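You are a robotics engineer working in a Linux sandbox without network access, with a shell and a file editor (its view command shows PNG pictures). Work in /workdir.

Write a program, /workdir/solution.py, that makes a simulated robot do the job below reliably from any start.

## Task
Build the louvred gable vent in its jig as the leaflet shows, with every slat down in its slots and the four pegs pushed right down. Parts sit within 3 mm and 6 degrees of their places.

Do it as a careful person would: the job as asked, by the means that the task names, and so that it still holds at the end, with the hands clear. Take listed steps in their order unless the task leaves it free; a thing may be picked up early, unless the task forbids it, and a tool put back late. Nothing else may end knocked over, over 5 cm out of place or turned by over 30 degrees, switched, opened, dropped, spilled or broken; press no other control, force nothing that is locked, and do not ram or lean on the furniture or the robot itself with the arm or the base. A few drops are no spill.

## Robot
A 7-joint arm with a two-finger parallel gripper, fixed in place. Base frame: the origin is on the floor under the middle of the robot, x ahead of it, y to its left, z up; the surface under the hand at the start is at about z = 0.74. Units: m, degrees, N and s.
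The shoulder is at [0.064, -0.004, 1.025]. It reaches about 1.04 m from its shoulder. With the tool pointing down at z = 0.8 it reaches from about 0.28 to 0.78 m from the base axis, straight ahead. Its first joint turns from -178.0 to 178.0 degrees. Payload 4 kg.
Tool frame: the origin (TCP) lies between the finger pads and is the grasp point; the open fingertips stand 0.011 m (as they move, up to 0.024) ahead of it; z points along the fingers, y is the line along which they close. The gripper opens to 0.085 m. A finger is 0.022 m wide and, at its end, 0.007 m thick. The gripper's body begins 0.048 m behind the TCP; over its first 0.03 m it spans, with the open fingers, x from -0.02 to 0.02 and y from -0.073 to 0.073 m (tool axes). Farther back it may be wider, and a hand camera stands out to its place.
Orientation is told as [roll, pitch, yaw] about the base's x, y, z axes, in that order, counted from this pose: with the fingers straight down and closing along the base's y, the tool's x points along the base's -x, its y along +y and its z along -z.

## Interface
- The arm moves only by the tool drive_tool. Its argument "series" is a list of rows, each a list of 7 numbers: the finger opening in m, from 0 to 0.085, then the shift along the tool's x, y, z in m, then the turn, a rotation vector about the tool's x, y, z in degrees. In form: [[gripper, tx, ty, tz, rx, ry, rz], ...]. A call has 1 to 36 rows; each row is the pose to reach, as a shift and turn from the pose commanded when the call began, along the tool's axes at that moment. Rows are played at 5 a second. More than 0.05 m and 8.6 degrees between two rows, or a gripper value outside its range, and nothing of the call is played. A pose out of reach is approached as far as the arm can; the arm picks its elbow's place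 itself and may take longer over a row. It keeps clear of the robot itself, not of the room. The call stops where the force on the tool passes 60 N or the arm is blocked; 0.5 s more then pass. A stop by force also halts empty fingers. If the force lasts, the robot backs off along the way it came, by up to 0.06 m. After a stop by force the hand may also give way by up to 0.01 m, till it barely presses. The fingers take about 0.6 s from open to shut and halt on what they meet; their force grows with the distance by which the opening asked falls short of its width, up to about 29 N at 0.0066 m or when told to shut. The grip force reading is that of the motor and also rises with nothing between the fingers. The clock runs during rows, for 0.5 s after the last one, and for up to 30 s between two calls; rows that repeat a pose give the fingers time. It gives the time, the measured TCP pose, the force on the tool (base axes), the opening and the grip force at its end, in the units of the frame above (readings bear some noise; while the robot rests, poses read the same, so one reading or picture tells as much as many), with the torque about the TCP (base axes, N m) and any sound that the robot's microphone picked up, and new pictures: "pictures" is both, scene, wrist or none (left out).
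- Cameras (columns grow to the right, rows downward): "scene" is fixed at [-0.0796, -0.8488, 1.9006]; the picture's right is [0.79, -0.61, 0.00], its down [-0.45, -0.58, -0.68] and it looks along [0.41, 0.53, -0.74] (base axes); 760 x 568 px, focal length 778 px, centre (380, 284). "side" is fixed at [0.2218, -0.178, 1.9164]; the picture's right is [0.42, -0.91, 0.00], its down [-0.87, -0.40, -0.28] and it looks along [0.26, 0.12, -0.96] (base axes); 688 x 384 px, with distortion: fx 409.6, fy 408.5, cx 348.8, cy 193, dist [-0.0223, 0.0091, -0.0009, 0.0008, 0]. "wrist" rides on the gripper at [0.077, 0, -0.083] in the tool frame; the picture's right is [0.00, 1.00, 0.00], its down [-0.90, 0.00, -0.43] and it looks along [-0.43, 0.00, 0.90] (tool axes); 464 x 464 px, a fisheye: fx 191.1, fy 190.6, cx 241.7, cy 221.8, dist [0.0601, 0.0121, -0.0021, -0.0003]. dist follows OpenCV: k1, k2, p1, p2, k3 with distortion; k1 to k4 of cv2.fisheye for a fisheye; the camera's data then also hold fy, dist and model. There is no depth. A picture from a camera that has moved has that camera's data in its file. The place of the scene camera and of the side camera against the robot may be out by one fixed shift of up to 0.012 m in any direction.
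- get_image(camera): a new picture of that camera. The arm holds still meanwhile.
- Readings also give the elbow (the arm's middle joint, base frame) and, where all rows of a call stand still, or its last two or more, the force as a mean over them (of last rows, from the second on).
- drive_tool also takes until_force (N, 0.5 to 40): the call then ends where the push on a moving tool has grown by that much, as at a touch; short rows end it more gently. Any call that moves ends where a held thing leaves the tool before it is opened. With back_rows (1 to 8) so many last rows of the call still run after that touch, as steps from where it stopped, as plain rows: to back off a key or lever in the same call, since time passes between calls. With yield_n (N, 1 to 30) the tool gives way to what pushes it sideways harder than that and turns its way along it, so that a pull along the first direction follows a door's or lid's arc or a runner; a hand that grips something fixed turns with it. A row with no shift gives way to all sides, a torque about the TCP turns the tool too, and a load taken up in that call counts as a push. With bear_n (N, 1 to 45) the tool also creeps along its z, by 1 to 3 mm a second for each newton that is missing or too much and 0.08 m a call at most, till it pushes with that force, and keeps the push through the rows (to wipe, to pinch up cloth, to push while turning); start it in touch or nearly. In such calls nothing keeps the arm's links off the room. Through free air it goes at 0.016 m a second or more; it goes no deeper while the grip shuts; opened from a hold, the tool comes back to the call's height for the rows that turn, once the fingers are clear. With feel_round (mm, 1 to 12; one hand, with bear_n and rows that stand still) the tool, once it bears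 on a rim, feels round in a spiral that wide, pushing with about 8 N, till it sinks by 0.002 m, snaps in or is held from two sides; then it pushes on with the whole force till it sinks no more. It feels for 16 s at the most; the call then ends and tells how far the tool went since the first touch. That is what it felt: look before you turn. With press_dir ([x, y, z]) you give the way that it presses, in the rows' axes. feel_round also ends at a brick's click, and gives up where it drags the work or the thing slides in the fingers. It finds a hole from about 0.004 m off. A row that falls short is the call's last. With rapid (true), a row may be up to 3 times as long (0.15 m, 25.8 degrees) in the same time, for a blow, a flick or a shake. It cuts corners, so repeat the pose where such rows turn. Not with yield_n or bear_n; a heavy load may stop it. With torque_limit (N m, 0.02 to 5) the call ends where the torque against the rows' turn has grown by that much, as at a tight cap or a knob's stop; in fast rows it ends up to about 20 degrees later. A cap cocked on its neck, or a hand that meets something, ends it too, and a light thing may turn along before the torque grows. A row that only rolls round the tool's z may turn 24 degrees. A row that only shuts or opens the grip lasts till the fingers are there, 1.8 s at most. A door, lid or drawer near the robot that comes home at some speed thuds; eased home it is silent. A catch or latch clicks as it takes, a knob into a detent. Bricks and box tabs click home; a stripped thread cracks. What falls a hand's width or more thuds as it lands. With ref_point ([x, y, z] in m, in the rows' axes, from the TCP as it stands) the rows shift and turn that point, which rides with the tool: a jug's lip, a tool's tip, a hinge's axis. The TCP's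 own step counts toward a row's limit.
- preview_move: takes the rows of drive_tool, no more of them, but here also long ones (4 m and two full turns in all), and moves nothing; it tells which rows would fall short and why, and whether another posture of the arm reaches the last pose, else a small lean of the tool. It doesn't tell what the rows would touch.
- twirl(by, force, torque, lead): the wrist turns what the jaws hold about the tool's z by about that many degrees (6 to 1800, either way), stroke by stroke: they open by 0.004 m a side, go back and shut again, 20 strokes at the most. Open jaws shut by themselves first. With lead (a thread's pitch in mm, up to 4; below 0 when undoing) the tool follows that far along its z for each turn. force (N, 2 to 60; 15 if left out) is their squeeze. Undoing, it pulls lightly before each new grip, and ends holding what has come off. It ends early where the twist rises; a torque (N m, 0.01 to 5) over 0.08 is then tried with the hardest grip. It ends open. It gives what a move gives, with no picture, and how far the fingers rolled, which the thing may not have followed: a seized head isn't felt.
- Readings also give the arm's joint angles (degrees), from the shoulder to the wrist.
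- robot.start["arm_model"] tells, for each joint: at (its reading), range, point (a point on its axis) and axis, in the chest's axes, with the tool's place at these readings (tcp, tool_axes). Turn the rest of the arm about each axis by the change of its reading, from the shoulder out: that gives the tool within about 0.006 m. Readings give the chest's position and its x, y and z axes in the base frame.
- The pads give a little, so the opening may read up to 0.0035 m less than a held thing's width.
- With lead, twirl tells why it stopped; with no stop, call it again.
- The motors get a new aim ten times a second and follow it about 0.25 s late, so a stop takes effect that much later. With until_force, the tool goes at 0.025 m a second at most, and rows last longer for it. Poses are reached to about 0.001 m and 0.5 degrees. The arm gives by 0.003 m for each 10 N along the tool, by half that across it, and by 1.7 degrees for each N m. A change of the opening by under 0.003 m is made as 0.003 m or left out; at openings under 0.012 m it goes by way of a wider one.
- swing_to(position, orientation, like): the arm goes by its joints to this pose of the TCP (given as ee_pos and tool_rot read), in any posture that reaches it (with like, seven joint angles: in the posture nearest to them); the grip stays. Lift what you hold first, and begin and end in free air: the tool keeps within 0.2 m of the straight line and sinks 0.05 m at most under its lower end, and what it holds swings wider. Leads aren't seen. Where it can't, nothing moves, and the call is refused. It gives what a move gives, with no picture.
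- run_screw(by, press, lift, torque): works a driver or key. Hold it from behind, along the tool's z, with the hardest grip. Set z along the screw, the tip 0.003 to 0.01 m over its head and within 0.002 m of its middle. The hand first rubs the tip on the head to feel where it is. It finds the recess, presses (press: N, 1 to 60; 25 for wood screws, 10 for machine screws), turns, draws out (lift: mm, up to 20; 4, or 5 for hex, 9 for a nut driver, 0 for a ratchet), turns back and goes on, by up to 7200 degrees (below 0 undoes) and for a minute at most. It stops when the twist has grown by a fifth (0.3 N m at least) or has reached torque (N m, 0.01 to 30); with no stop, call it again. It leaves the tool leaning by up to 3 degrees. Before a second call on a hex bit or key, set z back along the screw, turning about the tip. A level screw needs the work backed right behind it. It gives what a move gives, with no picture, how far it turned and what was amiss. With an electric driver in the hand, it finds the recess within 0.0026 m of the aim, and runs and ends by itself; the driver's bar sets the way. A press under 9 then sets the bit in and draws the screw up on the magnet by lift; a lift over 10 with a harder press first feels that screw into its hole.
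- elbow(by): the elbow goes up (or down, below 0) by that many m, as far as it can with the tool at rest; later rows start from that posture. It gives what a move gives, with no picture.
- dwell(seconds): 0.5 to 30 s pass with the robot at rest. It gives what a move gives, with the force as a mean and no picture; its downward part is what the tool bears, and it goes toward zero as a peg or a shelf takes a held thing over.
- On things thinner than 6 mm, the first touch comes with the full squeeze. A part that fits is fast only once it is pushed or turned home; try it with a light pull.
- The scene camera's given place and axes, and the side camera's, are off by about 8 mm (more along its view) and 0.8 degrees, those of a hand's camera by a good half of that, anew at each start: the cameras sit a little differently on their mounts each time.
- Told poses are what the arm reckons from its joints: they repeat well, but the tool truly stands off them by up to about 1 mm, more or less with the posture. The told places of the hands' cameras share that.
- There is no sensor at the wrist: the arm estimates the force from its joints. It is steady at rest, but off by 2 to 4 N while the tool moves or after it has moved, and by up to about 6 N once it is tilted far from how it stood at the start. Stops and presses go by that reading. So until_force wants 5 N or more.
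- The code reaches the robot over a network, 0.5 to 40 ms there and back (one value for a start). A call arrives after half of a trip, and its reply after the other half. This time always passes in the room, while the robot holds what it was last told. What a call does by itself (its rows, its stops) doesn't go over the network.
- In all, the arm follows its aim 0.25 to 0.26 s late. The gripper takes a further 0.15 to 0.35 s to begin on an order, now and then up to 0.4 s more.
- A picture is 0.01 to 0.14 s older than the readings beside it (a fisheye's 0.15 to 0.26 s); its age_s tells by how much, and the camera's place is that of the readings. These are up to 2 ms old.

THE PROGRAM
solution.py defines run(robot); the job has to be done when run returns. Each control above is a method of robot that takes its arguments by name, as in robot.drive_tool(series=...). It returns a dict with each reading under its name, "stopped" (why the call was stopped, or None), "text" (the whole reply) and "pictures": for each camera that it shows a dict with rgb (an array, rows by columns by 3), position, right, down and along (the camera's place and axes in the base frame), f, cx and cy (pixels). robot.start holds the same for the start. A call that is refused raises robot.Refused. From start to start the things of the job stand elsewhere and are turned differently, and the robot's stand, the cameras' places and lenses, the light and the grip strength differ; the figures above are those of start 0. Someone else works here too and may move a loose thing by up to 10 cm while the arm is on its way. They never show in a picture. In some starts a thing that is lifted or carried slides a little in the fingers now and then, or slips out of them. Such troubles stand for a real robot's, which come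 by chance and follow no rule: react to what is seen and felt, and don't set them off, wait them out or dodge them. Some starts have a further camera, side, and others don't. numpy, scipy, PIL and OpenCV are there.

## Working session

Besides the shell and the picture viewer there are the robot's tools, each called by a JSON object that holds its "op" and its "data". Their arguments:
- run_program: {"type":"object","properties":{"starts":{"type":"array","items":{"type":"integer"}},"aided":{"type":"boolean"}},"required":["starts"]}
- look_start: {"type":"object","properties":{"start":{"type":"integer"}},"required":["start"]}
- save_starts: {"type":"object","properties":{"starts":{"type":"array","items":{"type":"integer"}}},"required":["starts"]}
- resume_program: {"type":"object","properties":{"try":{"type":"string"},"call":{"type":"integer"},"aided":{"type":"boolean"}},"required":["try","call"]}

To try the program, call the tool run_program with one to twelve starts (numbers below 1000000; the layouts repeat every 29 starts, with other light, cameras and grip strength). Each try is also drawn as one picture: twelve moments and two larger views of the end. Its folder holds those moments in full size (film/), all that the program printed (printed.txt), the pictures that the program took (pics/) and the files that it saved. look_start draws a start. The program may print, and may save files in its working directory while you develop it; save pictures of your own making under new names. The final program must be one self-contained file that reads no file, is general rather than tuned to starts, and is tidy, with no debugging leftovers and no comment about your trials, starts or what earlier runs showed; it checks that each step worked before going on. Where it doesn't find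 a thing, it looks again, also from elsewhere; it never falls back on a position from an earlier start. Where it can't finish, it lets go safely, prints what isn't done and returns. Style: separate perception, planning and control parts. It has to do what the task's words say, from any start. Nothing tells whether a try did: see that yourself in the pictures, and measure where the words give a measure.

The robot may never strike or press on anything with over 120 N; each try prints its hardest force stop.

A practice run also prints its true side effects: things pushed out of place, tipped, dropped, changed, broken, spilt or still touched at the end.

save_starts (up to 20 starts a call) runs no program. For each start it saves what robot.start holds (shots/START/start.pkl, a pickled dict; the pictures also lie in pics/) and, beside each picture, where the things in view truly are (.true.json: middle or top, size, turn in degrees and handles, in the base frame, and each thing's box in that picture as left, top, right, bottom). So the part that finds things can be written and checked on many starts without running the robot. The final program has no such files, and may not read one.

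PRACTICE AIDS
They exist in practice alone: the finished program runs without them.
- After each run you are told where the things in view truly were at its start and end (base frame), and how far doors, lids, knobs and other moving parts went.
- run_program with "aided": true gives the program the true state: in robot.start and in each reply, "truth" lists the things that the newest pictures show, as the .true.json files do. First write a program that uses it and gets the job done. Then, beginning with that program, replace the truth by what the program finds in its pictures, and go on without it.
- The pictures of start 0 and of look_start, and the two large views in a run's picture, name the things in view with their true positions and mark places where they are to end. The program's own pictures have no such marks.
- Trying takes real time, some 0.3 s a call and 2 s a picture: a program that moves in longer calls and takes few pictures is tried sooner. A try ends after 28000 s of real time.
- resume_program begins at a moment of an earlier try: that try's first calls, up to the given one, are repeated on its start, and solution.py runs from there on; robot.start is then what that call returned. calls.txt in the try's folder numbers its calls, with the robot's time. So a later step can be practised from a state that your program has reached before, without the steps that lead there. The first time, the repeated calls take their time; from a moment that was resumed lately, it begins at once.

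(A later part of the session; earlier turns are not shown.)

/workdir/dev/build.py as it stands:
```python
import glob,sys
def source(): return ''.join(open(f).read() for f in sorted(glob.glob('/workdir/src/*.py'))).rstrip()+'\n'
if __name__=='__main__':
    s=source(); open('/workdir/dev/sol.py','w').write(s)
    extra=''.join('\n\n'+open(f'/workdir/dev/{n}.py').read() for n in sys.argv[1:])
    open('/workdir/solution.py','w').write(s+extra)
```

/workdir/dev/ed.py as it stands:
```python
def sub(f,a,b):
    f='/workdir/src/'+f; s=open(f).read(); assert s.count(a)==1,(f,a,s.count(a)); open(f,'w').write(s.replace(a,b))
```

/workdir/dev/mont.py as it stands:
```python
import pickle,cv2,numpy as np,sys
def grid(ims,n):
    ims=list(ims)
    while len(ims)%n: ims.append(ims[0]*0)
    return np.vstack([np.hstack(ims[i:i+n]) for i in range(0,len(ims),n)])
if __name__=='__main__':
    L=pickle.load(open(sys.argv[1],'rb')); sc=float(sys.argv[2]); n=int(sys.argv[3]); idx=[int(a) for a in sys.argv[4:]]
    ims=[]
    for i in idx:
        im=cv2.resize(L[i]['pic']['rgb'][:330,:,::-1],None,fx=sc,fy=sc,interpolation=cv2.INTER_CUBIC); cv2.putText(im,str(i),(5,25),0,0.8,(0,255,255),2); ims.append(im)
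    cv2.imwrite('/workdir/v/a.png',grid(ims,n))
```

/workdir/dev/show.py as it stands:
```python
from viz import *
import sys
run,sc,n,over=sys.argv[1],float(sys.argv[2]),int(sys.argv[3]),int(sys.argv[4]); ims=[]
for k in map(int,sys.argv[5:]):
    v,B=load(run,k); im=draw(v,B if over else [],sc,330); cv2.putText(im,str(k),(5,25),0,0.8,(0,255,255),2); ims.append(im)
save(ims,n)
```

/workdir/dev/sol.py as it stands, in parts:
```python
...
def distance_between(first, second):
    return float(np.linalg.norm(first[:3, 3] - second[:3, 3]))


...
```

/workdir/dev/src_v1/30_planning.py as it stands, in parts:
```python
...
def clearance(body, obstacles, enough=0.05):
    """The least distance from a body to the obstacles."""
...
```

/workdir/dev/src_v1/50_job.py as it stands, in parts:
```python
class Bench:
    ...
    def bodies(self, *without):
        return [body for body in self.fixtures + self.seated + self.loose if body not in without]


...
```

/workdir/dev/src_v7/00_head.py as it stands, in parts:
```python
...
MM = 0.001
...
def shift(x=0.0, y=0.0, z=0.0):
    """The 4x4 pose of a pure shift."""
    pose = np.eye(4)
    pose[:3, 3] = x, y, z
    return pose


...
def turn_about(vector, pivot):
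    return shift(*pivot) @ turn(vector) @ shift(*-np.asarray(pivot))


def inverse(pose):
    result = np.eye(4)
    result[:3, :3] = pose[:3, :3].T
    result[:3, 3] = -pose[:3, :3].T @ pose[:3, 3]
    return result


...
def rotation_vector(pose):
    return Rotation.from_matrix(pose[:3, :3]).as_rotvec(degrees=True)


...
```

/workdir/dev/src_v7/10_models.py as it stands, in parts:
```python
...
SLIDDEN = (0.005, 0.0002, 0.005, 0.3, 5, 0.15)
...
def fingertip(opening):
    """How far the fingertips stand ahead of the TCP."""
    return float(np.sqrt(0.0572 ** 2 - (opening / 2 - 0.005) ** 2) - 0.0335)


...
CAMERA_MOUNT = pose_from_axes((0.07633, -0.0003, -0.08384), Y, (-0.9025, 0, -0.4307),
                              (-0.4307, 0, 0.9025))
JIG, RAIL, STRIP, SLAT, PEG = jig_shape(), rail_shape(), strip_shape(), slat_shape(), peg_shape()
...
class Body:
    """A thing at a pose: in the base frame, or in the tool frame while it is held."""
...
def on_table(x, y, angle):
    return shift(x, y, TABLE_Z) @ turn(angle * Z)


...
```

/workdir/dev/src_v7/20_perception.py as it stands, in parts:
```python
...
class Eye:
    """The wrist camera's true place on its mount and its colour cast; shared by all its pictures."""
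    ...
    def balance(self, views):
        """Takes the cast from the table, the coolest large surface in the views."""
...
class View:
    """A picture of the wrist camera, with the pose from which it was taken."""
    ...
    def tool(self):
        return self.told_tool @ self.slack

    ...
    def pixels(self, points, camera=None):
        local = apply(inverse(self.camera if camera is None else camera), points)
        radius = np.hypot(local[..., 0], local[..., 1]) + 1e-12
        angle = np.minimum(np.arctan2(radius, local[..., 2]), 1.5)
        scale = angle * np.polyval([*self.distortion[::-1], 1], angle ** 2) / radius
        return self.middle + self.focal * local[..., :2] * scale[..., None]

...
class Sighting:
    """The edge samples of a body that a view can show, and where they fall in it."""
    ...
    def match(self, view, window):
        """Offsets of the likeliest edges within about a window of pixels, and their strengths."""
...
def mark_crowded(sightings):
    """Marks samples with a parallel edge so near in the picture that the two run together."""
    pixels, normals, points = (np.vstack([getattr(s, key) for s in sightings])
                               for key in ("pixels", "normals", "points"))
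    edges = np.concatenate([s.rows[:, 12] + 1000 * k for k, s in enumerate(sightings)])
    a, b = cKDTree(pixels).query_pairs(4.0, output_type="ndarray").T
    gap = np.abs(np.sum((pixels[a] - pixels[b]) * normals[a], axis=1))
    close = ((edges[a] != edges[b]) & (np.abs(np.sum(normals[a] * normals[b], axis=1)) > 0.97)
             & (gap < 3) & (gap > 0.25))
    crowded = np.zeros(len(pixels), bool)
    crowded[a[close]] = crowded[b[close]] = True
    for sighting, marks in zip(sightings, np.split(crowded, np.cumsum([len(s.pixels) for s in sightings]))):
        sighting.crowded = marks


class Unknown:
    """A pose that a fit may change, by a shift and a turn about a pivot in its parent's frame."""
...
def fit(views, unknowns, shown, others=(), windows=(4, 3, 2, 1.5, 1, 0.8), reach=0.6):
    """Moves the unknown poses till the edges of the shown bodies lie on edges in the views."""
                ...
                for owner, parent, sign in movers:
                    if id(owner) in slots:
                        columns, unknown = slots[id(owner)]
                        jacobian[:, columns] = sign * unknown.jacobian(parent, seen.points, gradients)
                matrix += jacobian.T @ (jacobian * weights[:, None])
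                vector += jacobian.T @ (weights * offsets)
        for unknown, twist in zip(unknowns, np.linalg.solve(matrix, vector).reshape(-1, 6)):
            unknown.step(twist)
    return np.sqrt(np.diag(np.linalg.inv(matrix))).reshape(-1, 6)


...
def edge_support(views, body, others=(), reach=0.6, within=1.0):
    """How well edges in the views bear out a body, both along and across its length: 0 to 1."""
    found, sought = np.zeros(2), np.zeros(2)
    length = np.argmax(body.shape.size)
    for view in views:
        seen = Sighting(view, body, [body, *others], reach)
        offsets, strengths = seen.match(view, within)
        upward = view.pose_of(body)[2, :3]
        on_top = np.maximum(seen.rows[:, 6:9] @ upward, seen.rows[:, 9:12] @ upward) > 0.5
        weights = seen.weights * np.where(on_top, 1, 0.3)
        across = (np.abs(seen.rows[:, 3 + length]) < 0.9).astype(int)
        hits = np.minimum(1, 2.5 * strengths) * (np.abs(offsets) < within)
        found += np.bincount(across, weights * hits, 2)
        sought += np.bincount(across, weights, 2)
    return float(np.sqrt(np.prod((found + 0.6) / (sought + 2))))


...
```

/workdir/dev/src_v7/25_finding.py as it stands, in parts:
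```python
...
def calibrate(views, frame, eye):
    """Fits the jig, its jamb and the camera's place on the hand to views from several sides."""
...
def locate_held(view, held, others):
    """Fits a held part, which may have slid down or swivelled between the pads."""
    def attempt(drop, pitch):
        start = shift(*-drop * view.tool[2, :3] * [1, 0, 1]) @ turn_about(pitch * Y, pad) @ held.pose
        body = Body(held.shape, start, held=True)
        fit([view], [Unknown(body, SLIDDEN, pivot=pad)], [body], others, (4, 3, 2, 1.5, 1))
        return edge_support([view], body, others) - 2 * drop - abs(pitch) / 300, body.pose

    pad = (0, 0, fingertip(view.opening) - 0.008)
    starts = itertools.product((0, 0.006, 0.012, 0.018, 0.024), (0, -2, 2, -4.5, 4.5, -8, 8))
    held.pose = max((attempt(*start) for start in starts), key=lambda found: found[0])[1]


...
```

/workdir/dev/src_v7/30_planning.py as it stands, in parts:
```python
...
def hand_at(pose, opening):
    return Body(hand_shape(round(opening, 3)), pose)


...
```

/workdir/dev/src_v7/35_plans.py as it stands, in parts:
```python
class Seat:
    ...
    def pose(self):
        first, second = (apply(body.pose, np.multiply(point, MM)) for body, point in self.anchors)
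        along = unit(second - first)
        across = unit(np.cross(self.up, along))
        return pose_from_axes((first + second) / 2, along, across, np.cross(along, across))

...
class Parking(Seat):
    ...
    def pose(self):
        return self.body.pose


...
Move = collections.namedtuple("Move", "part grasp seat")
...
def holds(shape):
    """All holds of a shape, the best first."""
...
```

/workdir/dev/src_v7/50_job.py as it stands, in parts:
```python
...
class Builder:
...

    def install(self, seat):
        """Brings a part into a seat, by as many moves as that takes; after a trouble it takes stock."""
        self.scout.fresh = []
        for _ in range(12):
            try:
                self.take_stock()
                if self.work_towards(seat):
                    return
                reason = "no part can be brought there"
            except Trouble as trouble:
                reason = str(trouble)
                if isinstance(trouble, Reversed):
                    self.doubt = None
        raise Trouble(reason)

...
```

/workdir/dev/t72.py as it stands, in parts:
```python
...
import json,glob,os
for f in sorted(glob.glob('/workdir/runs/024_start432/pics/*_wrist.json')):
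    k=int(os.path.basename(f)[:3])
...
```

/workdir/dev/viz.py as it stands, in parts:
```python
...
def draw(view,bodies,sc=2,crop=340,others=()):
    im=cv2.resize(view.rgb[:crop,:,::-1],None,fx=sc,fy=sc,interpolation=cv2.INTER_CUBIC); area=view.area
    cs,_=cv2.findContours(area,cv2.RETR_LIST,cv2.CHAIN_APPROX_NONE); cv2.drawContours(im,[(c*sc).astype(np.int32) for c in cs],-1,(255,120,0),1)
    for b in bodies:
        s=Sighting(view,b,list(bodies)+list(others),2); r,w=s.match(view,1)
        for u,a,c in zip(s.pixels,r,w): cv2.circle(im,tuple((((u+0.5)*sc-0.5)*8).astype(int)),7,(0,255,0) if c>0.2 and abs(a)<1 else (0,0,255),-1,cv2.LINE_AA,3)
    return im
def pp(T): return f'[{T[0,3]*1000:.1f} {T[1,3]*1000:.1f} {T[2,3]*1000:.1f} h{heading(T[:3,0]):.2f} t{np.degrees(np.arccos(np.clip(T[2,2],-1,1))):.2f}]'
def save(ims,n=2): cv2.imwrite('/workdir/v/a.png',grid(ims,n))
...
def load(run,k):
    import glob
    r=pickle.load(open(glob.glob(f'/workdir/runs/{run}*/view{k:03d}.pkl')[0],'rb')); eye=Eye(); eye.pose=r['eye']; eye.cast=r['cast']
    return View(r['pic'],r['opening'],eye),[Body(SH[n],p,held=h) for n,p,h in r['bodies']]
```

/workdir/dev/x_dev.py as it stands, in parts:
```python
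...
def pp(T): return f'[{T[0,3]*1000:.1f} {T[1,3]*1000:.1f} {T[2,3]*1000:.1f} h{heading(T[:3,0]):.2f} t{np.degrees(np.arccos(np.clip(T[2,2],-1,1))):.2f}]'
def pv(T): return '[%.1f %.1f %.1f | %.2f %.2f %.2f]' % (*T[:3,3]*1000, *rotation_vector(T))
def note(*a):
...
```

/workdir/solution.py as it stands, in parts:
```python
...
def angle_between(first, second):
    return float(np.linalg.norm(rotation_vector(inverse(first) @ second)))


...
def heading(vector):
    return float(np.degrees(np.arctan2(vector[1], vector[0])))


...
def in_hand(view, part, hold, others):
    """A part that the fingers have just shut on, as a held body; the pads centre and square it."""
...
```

View /workdir/v/a.png

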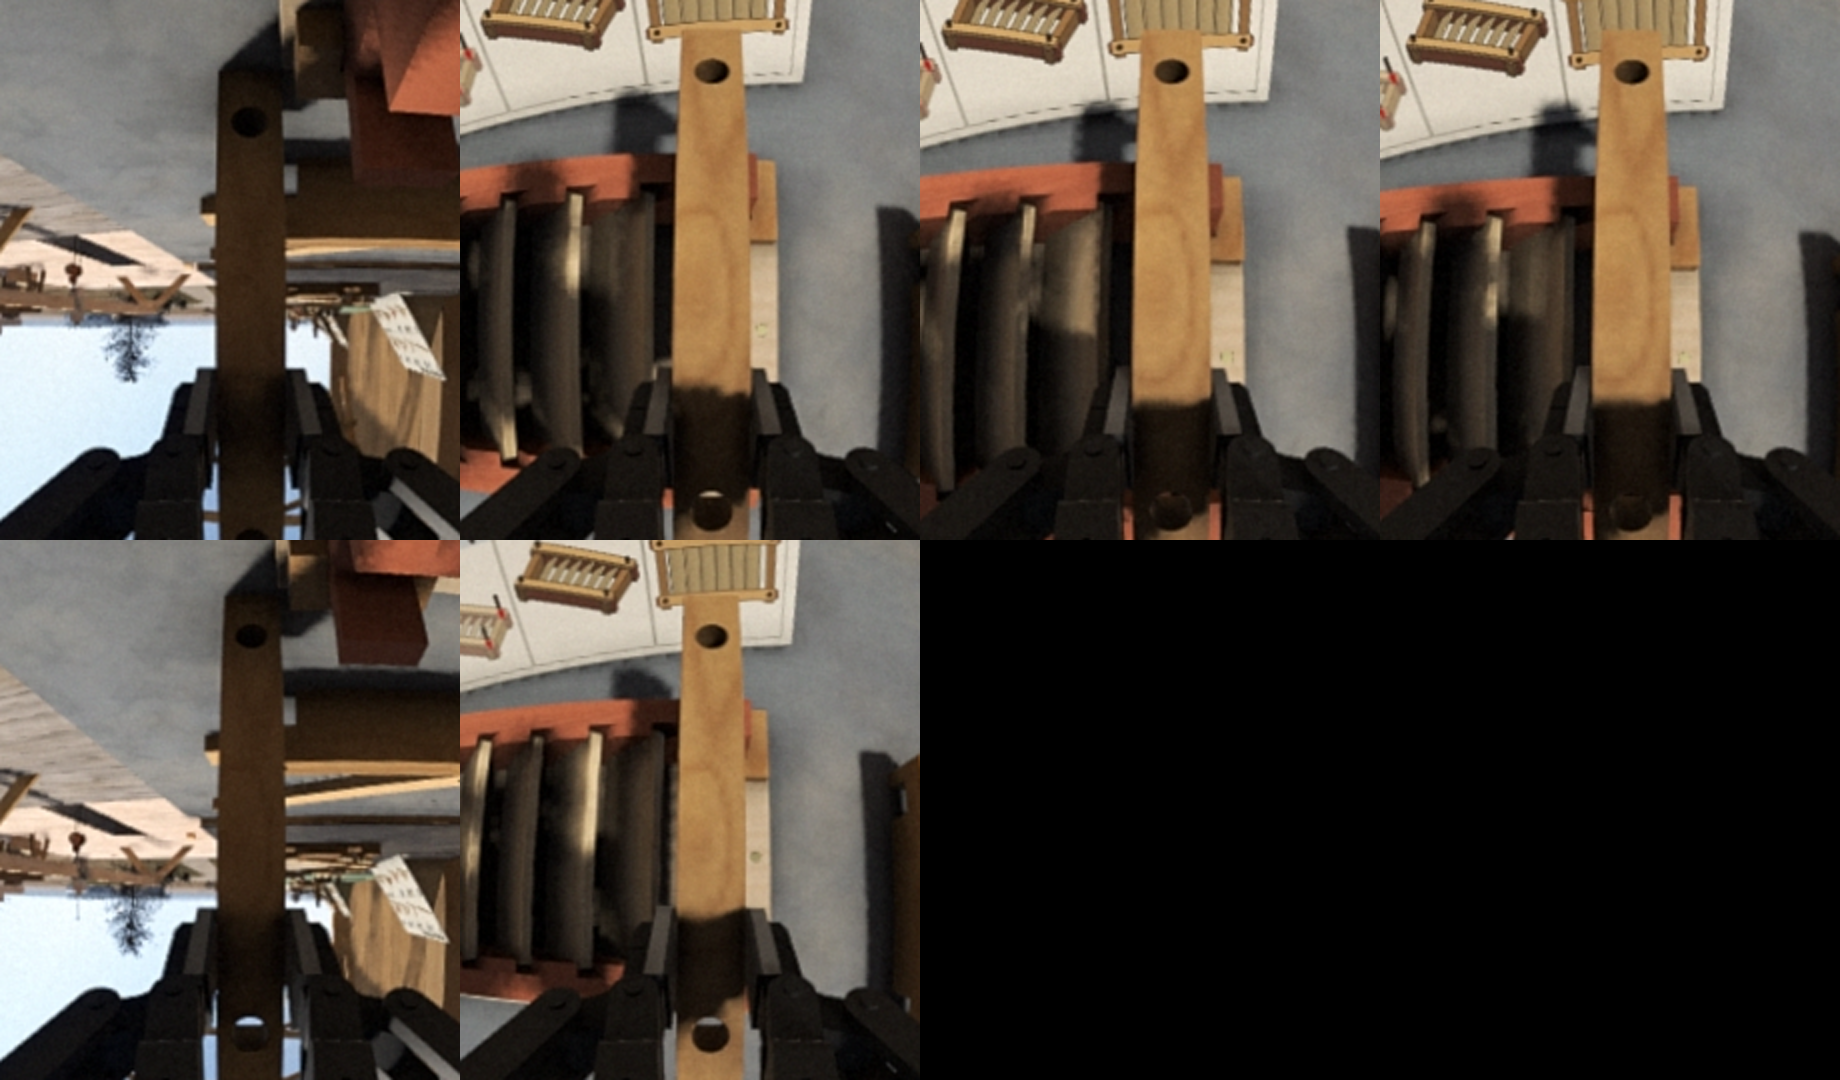

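```bash
cd /workdir/dev; cat > raw.py <<'E'
# views from the pictures of a clean run
from viz import *
import json,glob,os
def numbers(run): return sorted(int(os.path.basename(f).split('_')[0]) for f in glob.glob(f'/workdir/runs/{run}/pics/*_wrist.json'))
def rawview(run,k,opening,eye):
    j=json.load(open(f'/workdir/runs/{run}/pics/{k:03d}_wrist.json')); j['rgb']=cv2.imread(f'/workdir/runs/{run}/pics/{k:03d}_wrist.png')[...,::-1]; return View(j,opening,eye)
def rawcal(run,frame):
    eye=Eye(); vs=[rawview(run,k,0.085,eye) for k in numbers(run)[1:9]]; eye.balance(vs[:2]); B=calibrate(vs[2:],frame,eye); return eye,B
E
cat > t73.py <<'E'
from raw import *
run='024_start432'; eye,B=rawcal(run,on_table(0.5415,0.3575,-45)); print(pp(B[0].pose),(eye.pose-CAMERA_MOUNT)[:3,3]/MM)
def pv(T): return '[%.1f %.1f %.1f | %.2f %.2f %.2f]' % (*T[:3,3]*1000, *rotation_vector(T))
H=[h for h in holds(RAIL) if h.width<0.03 and abs(h.pose[2,2]+np.cos(np.radians(25)))<0.01 and abs(h.pose[0,3]+0.030)<0.003]; h=H[0]; print(pv(h.pose))
ims=[]
for k in (272,276,278,281,285):
    v=rawview(run,k,0.024,eye); pad=(0,0,fingertip(0.024)-0.008); out=[]
    for drop,pitch in itertools.product((0,0.006),(0,-2,2,-4.5,4.5,-8,8)):
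        b=Body(RAIL,shift(*-drop*v.tool[2,:3]*[1,0,1])@turn_about(pitch*Y,pad)@inverse(h.pose),held=True)
        sd=fit([v],[Unknown(b,SLIDDEN,pivot=pad)],[b],[],(4,3,2,1.5,1)); out.append((edge_support([v],b,[]),drop,pitch,b,sd))
    out.sort(key=lambda o:-o[0])
    for o in out[:4]+[o for o in out[4:] if o[1]==o[2]==0]: print(k,'%.3f'%o[0],o[1],o[2],pv(h.pose@o[3].pose),(o[4][0]*[1000,1000,1000,1,1,1]))
    if k in (272,278,281): ims.append(draw(v,[out[0][3]],3,336)[180:,540:900])
save(ims,3)
E
OMP_NUM_THREADS=1 python3 t73.py; cd ../runs; cat 020_*/notes.txt 023_*/notes.txt | awk '/ cost / {p=$3} /  aim / && (p=="rail"||p=="cover"||p=="front") {gsub(/[\[\]]/,""); a=$10<0?-$10:$10; n[p]++; if(a>0.5)b[p]++; if(a>1.5)c[p]++; if (a>3) d[p]++} END {for(p in n) print p,n[p],b[p],c[p],d[p]}'
```

```text
[541.4 356.4 739.9 h-44.86 t0.00] [ 1.64 -1.53 -6.05]
[-29.8 0.0 30.9 | 175.73 -0.00 38.96]
272 0.679 0 -2 [-1.2 0.2 -6.4 | 0.25 -0.35 0.35] [0.71 0.09 1.   0.24 0.91 0.11]
272 0.677 0 0 [-1.1 0.2 -6.6 | 0.25 -0.59 0.34] [0.71 0.09 1.   0.24 0.92 0.11]
272 0.675 0 -4.5 [-1.2 0.2 -6.2 | 0.25 0.07 0.36] [0.72 0.1  1.01 0.24 0.91 0.11]
272 0.673 0 -8 [-1.2 0.2 -6.0 | 0.24 0.31 0.36] [0.72 0.1  1.02 0.23 0.91 0.11]
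276 0.617 0 4.5 [6.5 -0.2 2.2 | 0.18 4.65 0.11] [0.77 0.1  0.92 0.22 0.75 0.11]
276 0.616 0.006 0 [-0.8 -0.3 1.7 | 0.15 3.77 0.08] [0.78 0.1  0.98 0.23 0.77 0.11]
276 0.608 0.006 -8 [-10.1 -0.3 3.6 | 0.04 5.26 -0.03] [0.73 0.1  0.92 0.23 0.78 0.12]
276 0.605 0 -2 [-0.8 -0.2 2.9 | 0.12 4.71 0.04] [0.73 0.1  0.89 0.22 0.7  0.11]
276 0.549 0 0 [-0.1 -0.3 2.2 | 0.15 3.99 0.08] [0.81 0.1  0.94 0.23 0.78 0.11]
278 0.666 0 -4.5 [-6.6 -0.3 4.3 | 0.09 6.40 0.01] [0.67 0.09 0.8  0.21 0.68 0.12]
278 0.646 0.006 -2 [-6.8 -0.3 4.0 | 0.09 6.00 0.01] [0.67 0.09 0.8  0.22 0.69 0.12]
278 0.617 0 0 [-0.3 -0.2 2.9 | 0.15 4.85 0.07] [0.72 0.09 0.8  0.22 0.69 0.11]
278 0.615 0.006 0 [-0.9 -0.2 2.6 | 0.15 4.30 0.07] [0.78 0.09 0.86 0.22 0.74 0.11]
281 0.630 0 4.5 [6.5 -0.2 2.5 | 0.26 5.02 0.18] [0.73 0.09 0.84 0.22 0.71 0.11]
281 0.610 0.006 -4.5 [-8.6 -0.2 3.1 | 0.17 4.48 0.10] [0.72 0.09 0.88 0.23 0.77 0.11]
281 0.597 0.006 8 [6.2 -0.2 2.1 | 0.24 4.32 0.18] [0.79 0.09 0.93 0.22 0.8  0.11]
281 0.591 0.006 -8 [-9.8 -0.3 4.2 | 0.15 5.81 0.09] [0.7  0.09 0.86 0.22 0.76 0.12]
281 0.538 0 0 [0.9 -0.2 2.7 | 0.21 4.79 0.15] [0.83 0.09 0.83 0.22 0.73 0.11]
285 0.640 0 4.5 [5.9 -0.2 2.3 | 0.24 4.34 0.17] [0.78 0.09 0.86 0.22 0.76 0.11]
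285 0.611 0 -8 [-8.4 -0.3 4.1 | 0.16 5.71 0.09] [0.83 0.09 0.85 0.22 0.82 0.12]
285 0.600 0.006 8 [5.4 -0.2 1.7 | 0.23 3.45 0.17] [0.83 0.1  1.   0.23 0.86 0.11]
285 0.598 0.006 -4.5 [-9.0 -0.3 3.2 | 0.16 4.40 0.09] [0.77 0.09 0.88 0.22 0.8  0.12]
285 0.550 0 0 [1.2 -0.2 2.9 | 0.24 4.95 0.16] [0.8  0.09 0.81 0.22 0.7  0.11]
front 42 1  
rail 186 64 15 3
cover 54 3 1 
```

View /workdir/v/a.png

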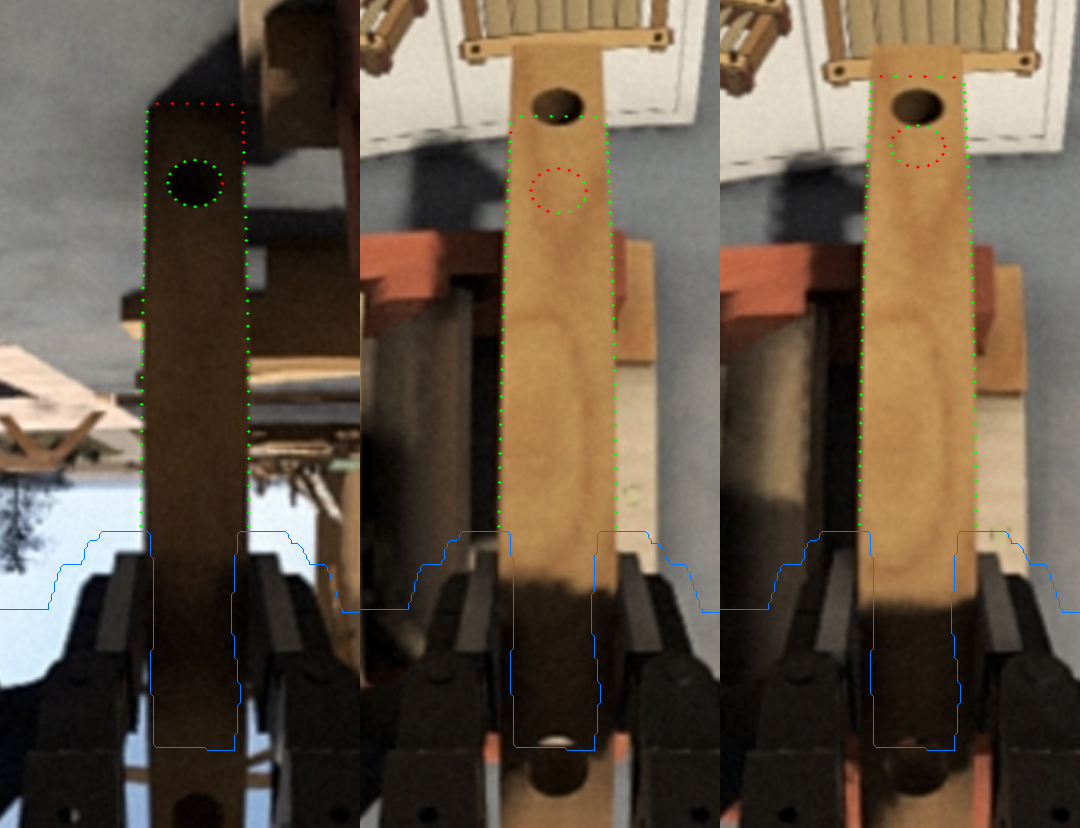

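```bash
cd /workdir/dev; cp sol.py sol_old.py; python3 - <<'E'
from ed import sub
sub('25_finding.py','''    """Fits a held part, which may have slid down or swivelled between the pads."""
    def attempt(drop, pitch):
        start = shift(*-drop * view.tool[2, :3] * [1, 0, 1]) @ turn_about(pitch * Y, pad) @ held.pose
''','''    """Fits a held part, which may have swivelled between the pads, or slid down or along itself."""
    def attempt(drop, pitch, along=0.0):
        start = shift(*-drop * view.tool[2, :3] * [1, 0, 1]) @ turn_about(pitch * Y, pad) @ held.pose @ shift(along)
''')
sub('25_finding.py','''- 2 * drop - abs(pitch) / 300, body.pose''','''- 2 * (drop + abs(along)) - abs(pitch) / 300, body.pose''')
sub('25_finding.py','''    held.pose = max((attempt(*start) for start in starts), key=lambda found: found[0])[1]
''','''    found = [attempt(*start) for start in starts]
    if max(score for score, _ in found) < 0.72:
        starts = itertools.product((0, 0.008), (0, -4, 4), np.arange(-0.03, 0.031, 0.005))
        found += [attempt(*start) for start in starts]
    held.pose = max(found, key=lambda result: result[0])[1]
''')
sub('50_job.py' if 'def install' in open('/workdir/src/50_job.py').read() else '40_control.py','''                if isinstance(trouble, Reversed):
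''','''                print(f"Trouble with {seat.label}: {reason}.")
                if isinstance(trouble, Reversed):
''')
E
python3 build.py; cat > t74.py <<'E'
from raw import *
import sol_old,time,sys
def pv(T): return '[%.1f %.1f %.1f | %.2f %.2f %.2f]' % (*T[:3,3]*1000, *rotation_vector(T))
if len(sys.argv)<2:
    run='024_start432'; eye,B=rawcal(run,on_table(0.5415,0.3575,-45))
    h=[h for h in holds(RAIL) if h.width<0.03 and abs(h.pose[2,2]+np.cos(np.radians(25)))<0.01 and abs(h.pose[0,3]+0.030)<0.003][0]
    b=Body(RAIL,inverse(h.pose)@shift(-0.0011,0,-0.0066),held=True)
    for k in (272,276,278,281,285,289,291,294,298,302):
        v=rawview(run,k,0.024,eye); t=time.process_time(); locate_held(v,b,[]); print(k,'%.2f'%edge_support([v],b),pv(h.pose@b.pose),'%.1fs'%(time.process_time()-t))
else:
    n=low=0
    for f in sorted(glob.glob(f'/workdir/runs/{sys.argv[1]}*/view*.pkl')):
        run,k=f.split('/')[-2],int(f[-7:-4]); r=pickle.load(open(f,'rb'))
        if not any(h and nm not in ('slat','peg') for nm,p,h in r['bodies']): continue
        v,B=load(run,k); held=B[-1]; n+=1; c=Body(held.shape,held.pose,held=True); fit([v],[Unknown(c,SLIDDEN)],[c],B[:-1],(3,2,1))
        if edge_support([v],c,B[:-1])>0.74: continue
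        a,b=(Body(held.shape,held.pose,held=True) for _ in 'ab'); sol_old.locate_held(v,a,B[:-1]); sa=edge_support([v],a,B[:-1])
        if sa>0.76: continue
        locate_held(v,b,B[:-1]); low+=1
        if distance_between(a.pose,b.pose)>0.001: print(run,k,held.shape.name,'%.2f %.2f'%(sa,edge_support([v],b,B[:-1])),pv(inverse(held.pose)@a.pose),pv(inverse(held.pose)@b.pose),flush=True)
    print(n,low)
E
export OMP_NUM_THREADS=1; (python3 t74.py; timeout 450 python3 t74.py 018) > /tmp/a.out & timeout 520 python3 t74.py 020 > /tmp/b.out; wait; cat /tmp/a.out /tmp/b.out
```

```text
272 0.68 [-1.1 0.2 -6.9 | 0.25 -0.81 0.34] 1.0s
276 0.95 [18.7 -0.2 1.4 | 0.24 4.56 0.18] 1.0s
278 0.94 [18.8 -0.2 1.6 | 0.28 4.87 0.22] 0.3s
281 0.91 [19.0 -0.2 1.7 | 0.33 5.26 0.27] 0.3s
285 0.89 [18.3 -0.2 2.0 | 0.36 5.04 0.29] 0.3s
289 0.92 [18.4 -0.3 1.8 | 0.30 4.82 0.23] 0.3s
291 0.85 [18.6 -0.3 1.7 | 0.30 5.05 0.23] 0.3s
294 0.92 [18.7 -0.3 1.7 | 0.29 5.24 0.23] 0.3s
298 0.95 [18.3 -0.2 1.2 | 0.31 5.97 0.27] 0.3s
302 0.93 [17.9 -0.2 0.9 | 0.36 4.99 0.29] 0.3s
018_start110 126 rail 0.50 0.56 [-9.3 -0.2 3.1 | 0.04 -4.63 -0.16] [1.9 -0.2 3.2 | 0.09 -6.63 -0.00]
018_start110 127 rail 0.54 0.59 [-1.2 0.1 3.0 | -0.16 3.33 -0.31] [11.0 -0.1 0.1 | 0.07 -0.32 0.07]
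018_start110 128 rail 0.51 0.58 [-1.2 0.1 -1.3 | -0.03 -1.58 -0.03] [11.9 0.1 -2.7 | -0.01 -3.89 -0.05]
018_start110 129 rail 0.61 0.66 [-2.7 -0.1 -0.8 | -0.04 2.13 -0.18] [15.7 -0.3 -2.7 | 0.03 1.53 -0.12]
69 9
152 2
```

```bash
cd /workdir/dev; sed -n '/^c167 /,/^c250 /p' ../runs/023_start100/notes.txt | grep -v "aim\|find_group" | cut -c1-150; OMP_NUM_THREADS=1 python3 show.py 023_start100 1.2 3 1 64 66 67 72 73 75
```

```text
c167 v61   find_part slat 0.56 [565.8 180.9 751.1 h-164.22 t80.64] last [609.5 296.4 775.4 h-27.81 t1.42]
c167 v61 slat 2 slat [565.8 180.9 751.1 h-164.22 t80.64] cost 4.42 hold [-29.4 19.1 -0.0 | 87.75 23.51 23.51] 0.076 0
c169 v62   confirm slat 1 0.957 [0.1 0.3 -0.0 | -0.76 -0.05 -0.01]
c172 v63   confirm slat 2 0.975 [0.0 -0.1 0.0 | 0.01 0.00 0.04]
c176 v64   held 0.0561 [0.0 -0.2 -0.0 | 0.00 0.00 -0.24]
c176 v64 PARK [390.6 27.2 812.0 h-54.18 t90.00] [390.6 27.2 812.0 | -42.26 -82.62 -42.26]
c181 v66   down 0.306 [-1.8, -0.4, -2.8]
c183 v66   interim move 21.5
c183 v66 slat 2 slat [390.6 27.2 812.0 h-54.18 t90.00] cost 2.2 hold [8.2 0.0 34.3 | 173.87 -0.00 46.59] 0.028 0.01
c186 v67   confirm slat 1 0.503 NO
c186 v67 TROUBLE it is not where it was | None
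c195 v71   confirm slat 4 0.761 [-0.3 1.2 -0.5 | 0.74 -0.00 -0.00]
c195 v71 slat 2 slat [391.9 27.5 811.7 h-153.36 t90.00] cost 2.4 hold [26.4 0.0 34.0 | 171.67 -0.00 54.13] 0.028 0
c199 v72   confirm slat 1 0.538 NO
c203 v73   held 0.008 [0.9 -0.0 -0.2 | 0.00 0.07 -0.00]
c212 v75   STUCK down 53.4 [-1.3, -0.2, 10.4]
c218 v76   STUCK down 53.6 [-2.9, -1.0, 8.0]
c224 v77   STUCK down 53.8 [-2.5, -0.6, 8.4]
c232 v78   STUCK down 51.1 [-3.1, 0.3, 9.9]
c233 v78 TROUBLE it doesn't go in | None
c233 v78 PARK [391.9 27.5 811.7 h26.64 t90.00] [391.9 27.5 811.7 | -95.21 47.92 95.21]
c239 v80   down 8.26 [-2.1, -0.4, -0.2]
c250 v84   confirm slat 4 0.473 NO
```

View /workdir/v/a.png

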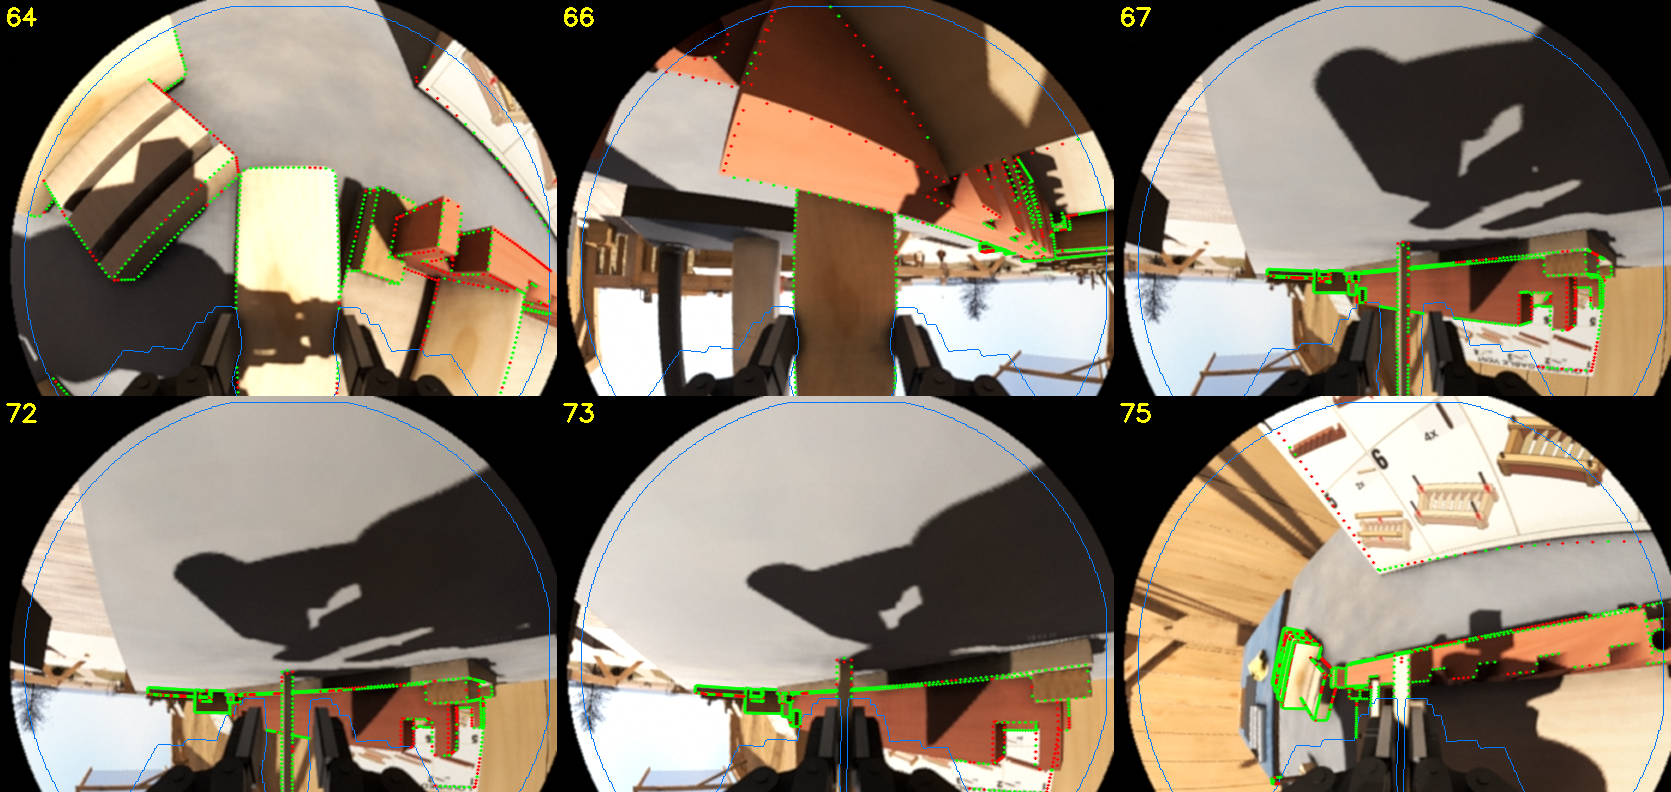

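```bash
cd /workdir/dev; python3 build.py; awk 'length>120 {print FILENAME": "$0}' ../src/*.py; python3 - <<'E'
import ast,re,collections
s=open('/workdir/solution.py').read(); t=ast.parse(s)
words=collections.Counter(re.findall(r'[A-Za-z_]\w*',re.sub(r'""".*?"""|#.*','',s,flags=0)))
names=set()
for n in ast.walk(t):
    if isinstance(n,(ast.FunctionDef,ast.ClassDef)): names.add(n.name)
    if isinstance(n,ast.Name) and isinstance(n.ctx,ast.Store): names.add(n.id)
    if isinstance(n,ast.Attribute) and isinstance(n.ctx,ast.Store): names.add(n.attr)
    if isinstance(n,ast.arg): names.add(n.arg)
    if isinstance(n,ast.alias): names.add(n.asname or n.name)
print([n for n in names if words[n]<2])
for f in ast.walk(t):
    if isinstance(f,ast.FunctionDef):
        st={n.id for n in ast.walk(f) if isinstance(n,ast.Name) and isinstance(n.ctx,ast.Store)}|{a.arg for a in f.args.args}
        ld={n.id for n in ast.walk(f) if isinstance(n,ast.Name) and isinstance(n.ctx,ast.Load)}
        if st-ld-{'_','self'}: print(f.name,st-ld-{'_','self'})
E
grep -n "= fit(\|return fit(\|edge_support(" ../solution.py | cut -c1-140; grep -n -i "start [0-9]\|trial\|debug\|todo\|open(\|pickle" ../solution.py
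```

```text
../src/30_planning.py:         bend = (out ** 2 + wrist[2] ** 2 - self.upper_arm ** 2 - self.forearm ** 2) / (2 * self.upper_arm * self.forearm)
../src/35_plans.py:             if abs(pitch - best_pitch) <= 45 and clearance(hand_at(tool, width + 0.01), [Body(shape, attitude)]) > 0.004:
../src/35_plans.py:         failures = sum(distance_between(pose, other) < 0.012 and angle_between(pose, other) < 12 for other in part.tried)
../src/35_plans.py:     return grasp and Move(part, grasp._replace(opening=0.055, taken=inverse(part.pose) @ upright.pose @ grasp.taken), seat)
../src/35_plans.py:     for bearing, pitch, opening in ways if abs(np.sin(np.radians(2 * (heading(along) - heading(direction))))) < 0.5 else ():
../src/50_job.py:         self.held, self.origin, self.grasp, self.doubt = in_hand(view, part, hold.pose, bench.bodies()), part, grasp, None
../src/50_job.py:         """Works the held part down as far as it goes, or till it is short by some way; tells whether it may be let go."""
['run']
mark_crowded {'points'}
698:def edge_support(views, body, others=(), reach=0.6, within=1.0):
856:    edges = np.mean([edge_support(views, body, [*bodies, *others]) for body in bodies])
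1126:        return edge_support([view], body, others) - 2 * (drop + abs(along)) - abs(pitch) / 300, body.pose
1194:        there = edge_support(views, fitted, self.bodies(body)) > needed
1228:        return edge_support([view], subject, self.bodies())
```

```bash
cd /workdir/dev; python3 - <<'E'
from ed import sub
sub('30_planning.py','''        bend = (out ** 2 + wrist[2] ** 2 - self.upper_arm ** 2 - self.forearm ** 2) / (2 * self.upper_arm * self.forearm)
''','''        excess = out ** 2 + wrist[2] ** 2 - self.upper_arm ** 2 - self.forearm ** 2
        bend = excess / (2 * self.upper_arm * self.forearm)
''')
sub('35_plans.py','''            if abs(pitch - best_pitch) <= 45 and clearance(hand_at(tool, width + 0.01), [Body(shape, attitude)]) > 0.004:
''','''            hand = hand_at(tool, width + 0.01)
            if abs(pitch - best_pitch) <= 45 and clearance(hand, [Body(shape, attitude)]) > 0.004:
''')
sub('35_plans.py','''        failures = sum(distance_between(pose, other) < 0.012 and angle_between(pose, other) < 12 for other in part.tried)
''','''        failures = sum(distance_between(pose, other) < 0.012 and angle_between(pose, other) < 12
                       for other in part.tried)
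''')
sub('35_plans.py','''    return grasp and Move(part, grasp._replace(opening=0.055, taken=inverse(part.pose) @ upright.pose @ grasp.taken), seat)
''','''    righted = inverse(part.pose) @ upright.pose
    return grasp and Move(part, grasp._replace(opening=0.055, taken=righted @ grasp.taken), seat)
''')
sub('35_plans.py','''    for bearing, pitch, opening in ways if abs(np.sin(np.radians(2 * (heading(along) - heading(direction))))) < 0.5 else ():
''','''    square_on = abs(np.sin(np.radians(2 * (heading(along) - heading(direction))))) < 0.5
    for bearing, pitch, opening in ways if square_on else ():
''')
sub('50_job.py','''        self.held, self.origin, self.grasp, self.doubt = in_hand(view, part, hold.pose, bench.bodies()), part, grasp, None
''','''        self.held = in_hand(view, part, hold.pose, bench.bodies())
        self.origin, self.grasp, self.doubt = part, grasp, None
''')
sub('50_job.py','''"""Works the held part down as far as it goes, or till it is short by some way; tells whether it may be let go."""''','''"""Works the held part right down, or till it is short by some way; tells whether it may be let go."""''')
sub('20_perception.py','''    pixels, normals, points = (np.vstack([getattr(s, key) for s in sightings])
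                               for key in ("pixels", "normals", "points"))
''','''    pixels, normals = np.vstack([s.pixels for s in sightings]), np.vstack([s.normals for s in sightings])
''')
sub('20_perception.py','''    gap = np.abs(np.sum((pixels[a] - pixels[b]) * normals[a], axis=1))
''','''    apart = np.abs(np.sum((pixels[a] - pixels[b]) * normals[a], axis=1))
''')
sub('20_perception.py','''(gap < 3) & (gap > 0.25)''','''(apart < 3) & (apart > 0.25)''')
sub('20_perception.py','''    return np.sqrt(np.diag(np.linalg.inv(matrix))).reshape(-1, 6)
''','')
sub('20_perception.py','''def edge_support(views, body, others=(), reach=0.6, within=1.0):''','''def edge_support(views, body, others=()):''')
sub('20_perception.py','''        seen = Sighting(view, body, [body, *others], reach)
        offsets, strengths = seen.match(view, within)
''','''        seen = Sighting(view, body, [body, *others], 0.6)
        offsets, strengths = seen.match(view, 1.0)
''')
sub('20_perception.py','''(np.abs(offsets) < within)''','''(np.abs(offsets) < 1.0)''')
E
python3 build.py; awk 'length>120' ../solution.py | wc -l; OMP_NUM_THREADS=1 python3 plan.py 8 19; python3 t74.py | head -3
```

```text
0
8 0.6 0.3 0.3 0.3 0.3 0.3 0.5s 2.1 PARK:rail:1.2:t0 0.8 0.2 1.1 0.5s 0.5s 0.5s 0.5s 13s
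19 0.0 0.3 0.3 0.5 0.7 0.9 0.8 2.1 0.0 0.5 PUSH160/o85/l45 0.2 0.9s 0.5s 0.5s 0.5s 8s
272 0.68 [-1.1 0.2 -6.9 | 0.25 -0.81 0.34] 1.0s
276 0.95 [18.7 -0.2 1.4 | 0.24 4.56 0.18] 0.9s
278 0.94 [18.8 -0.2 1.6 | 0.28 4.87 0.22] 0.3s
```

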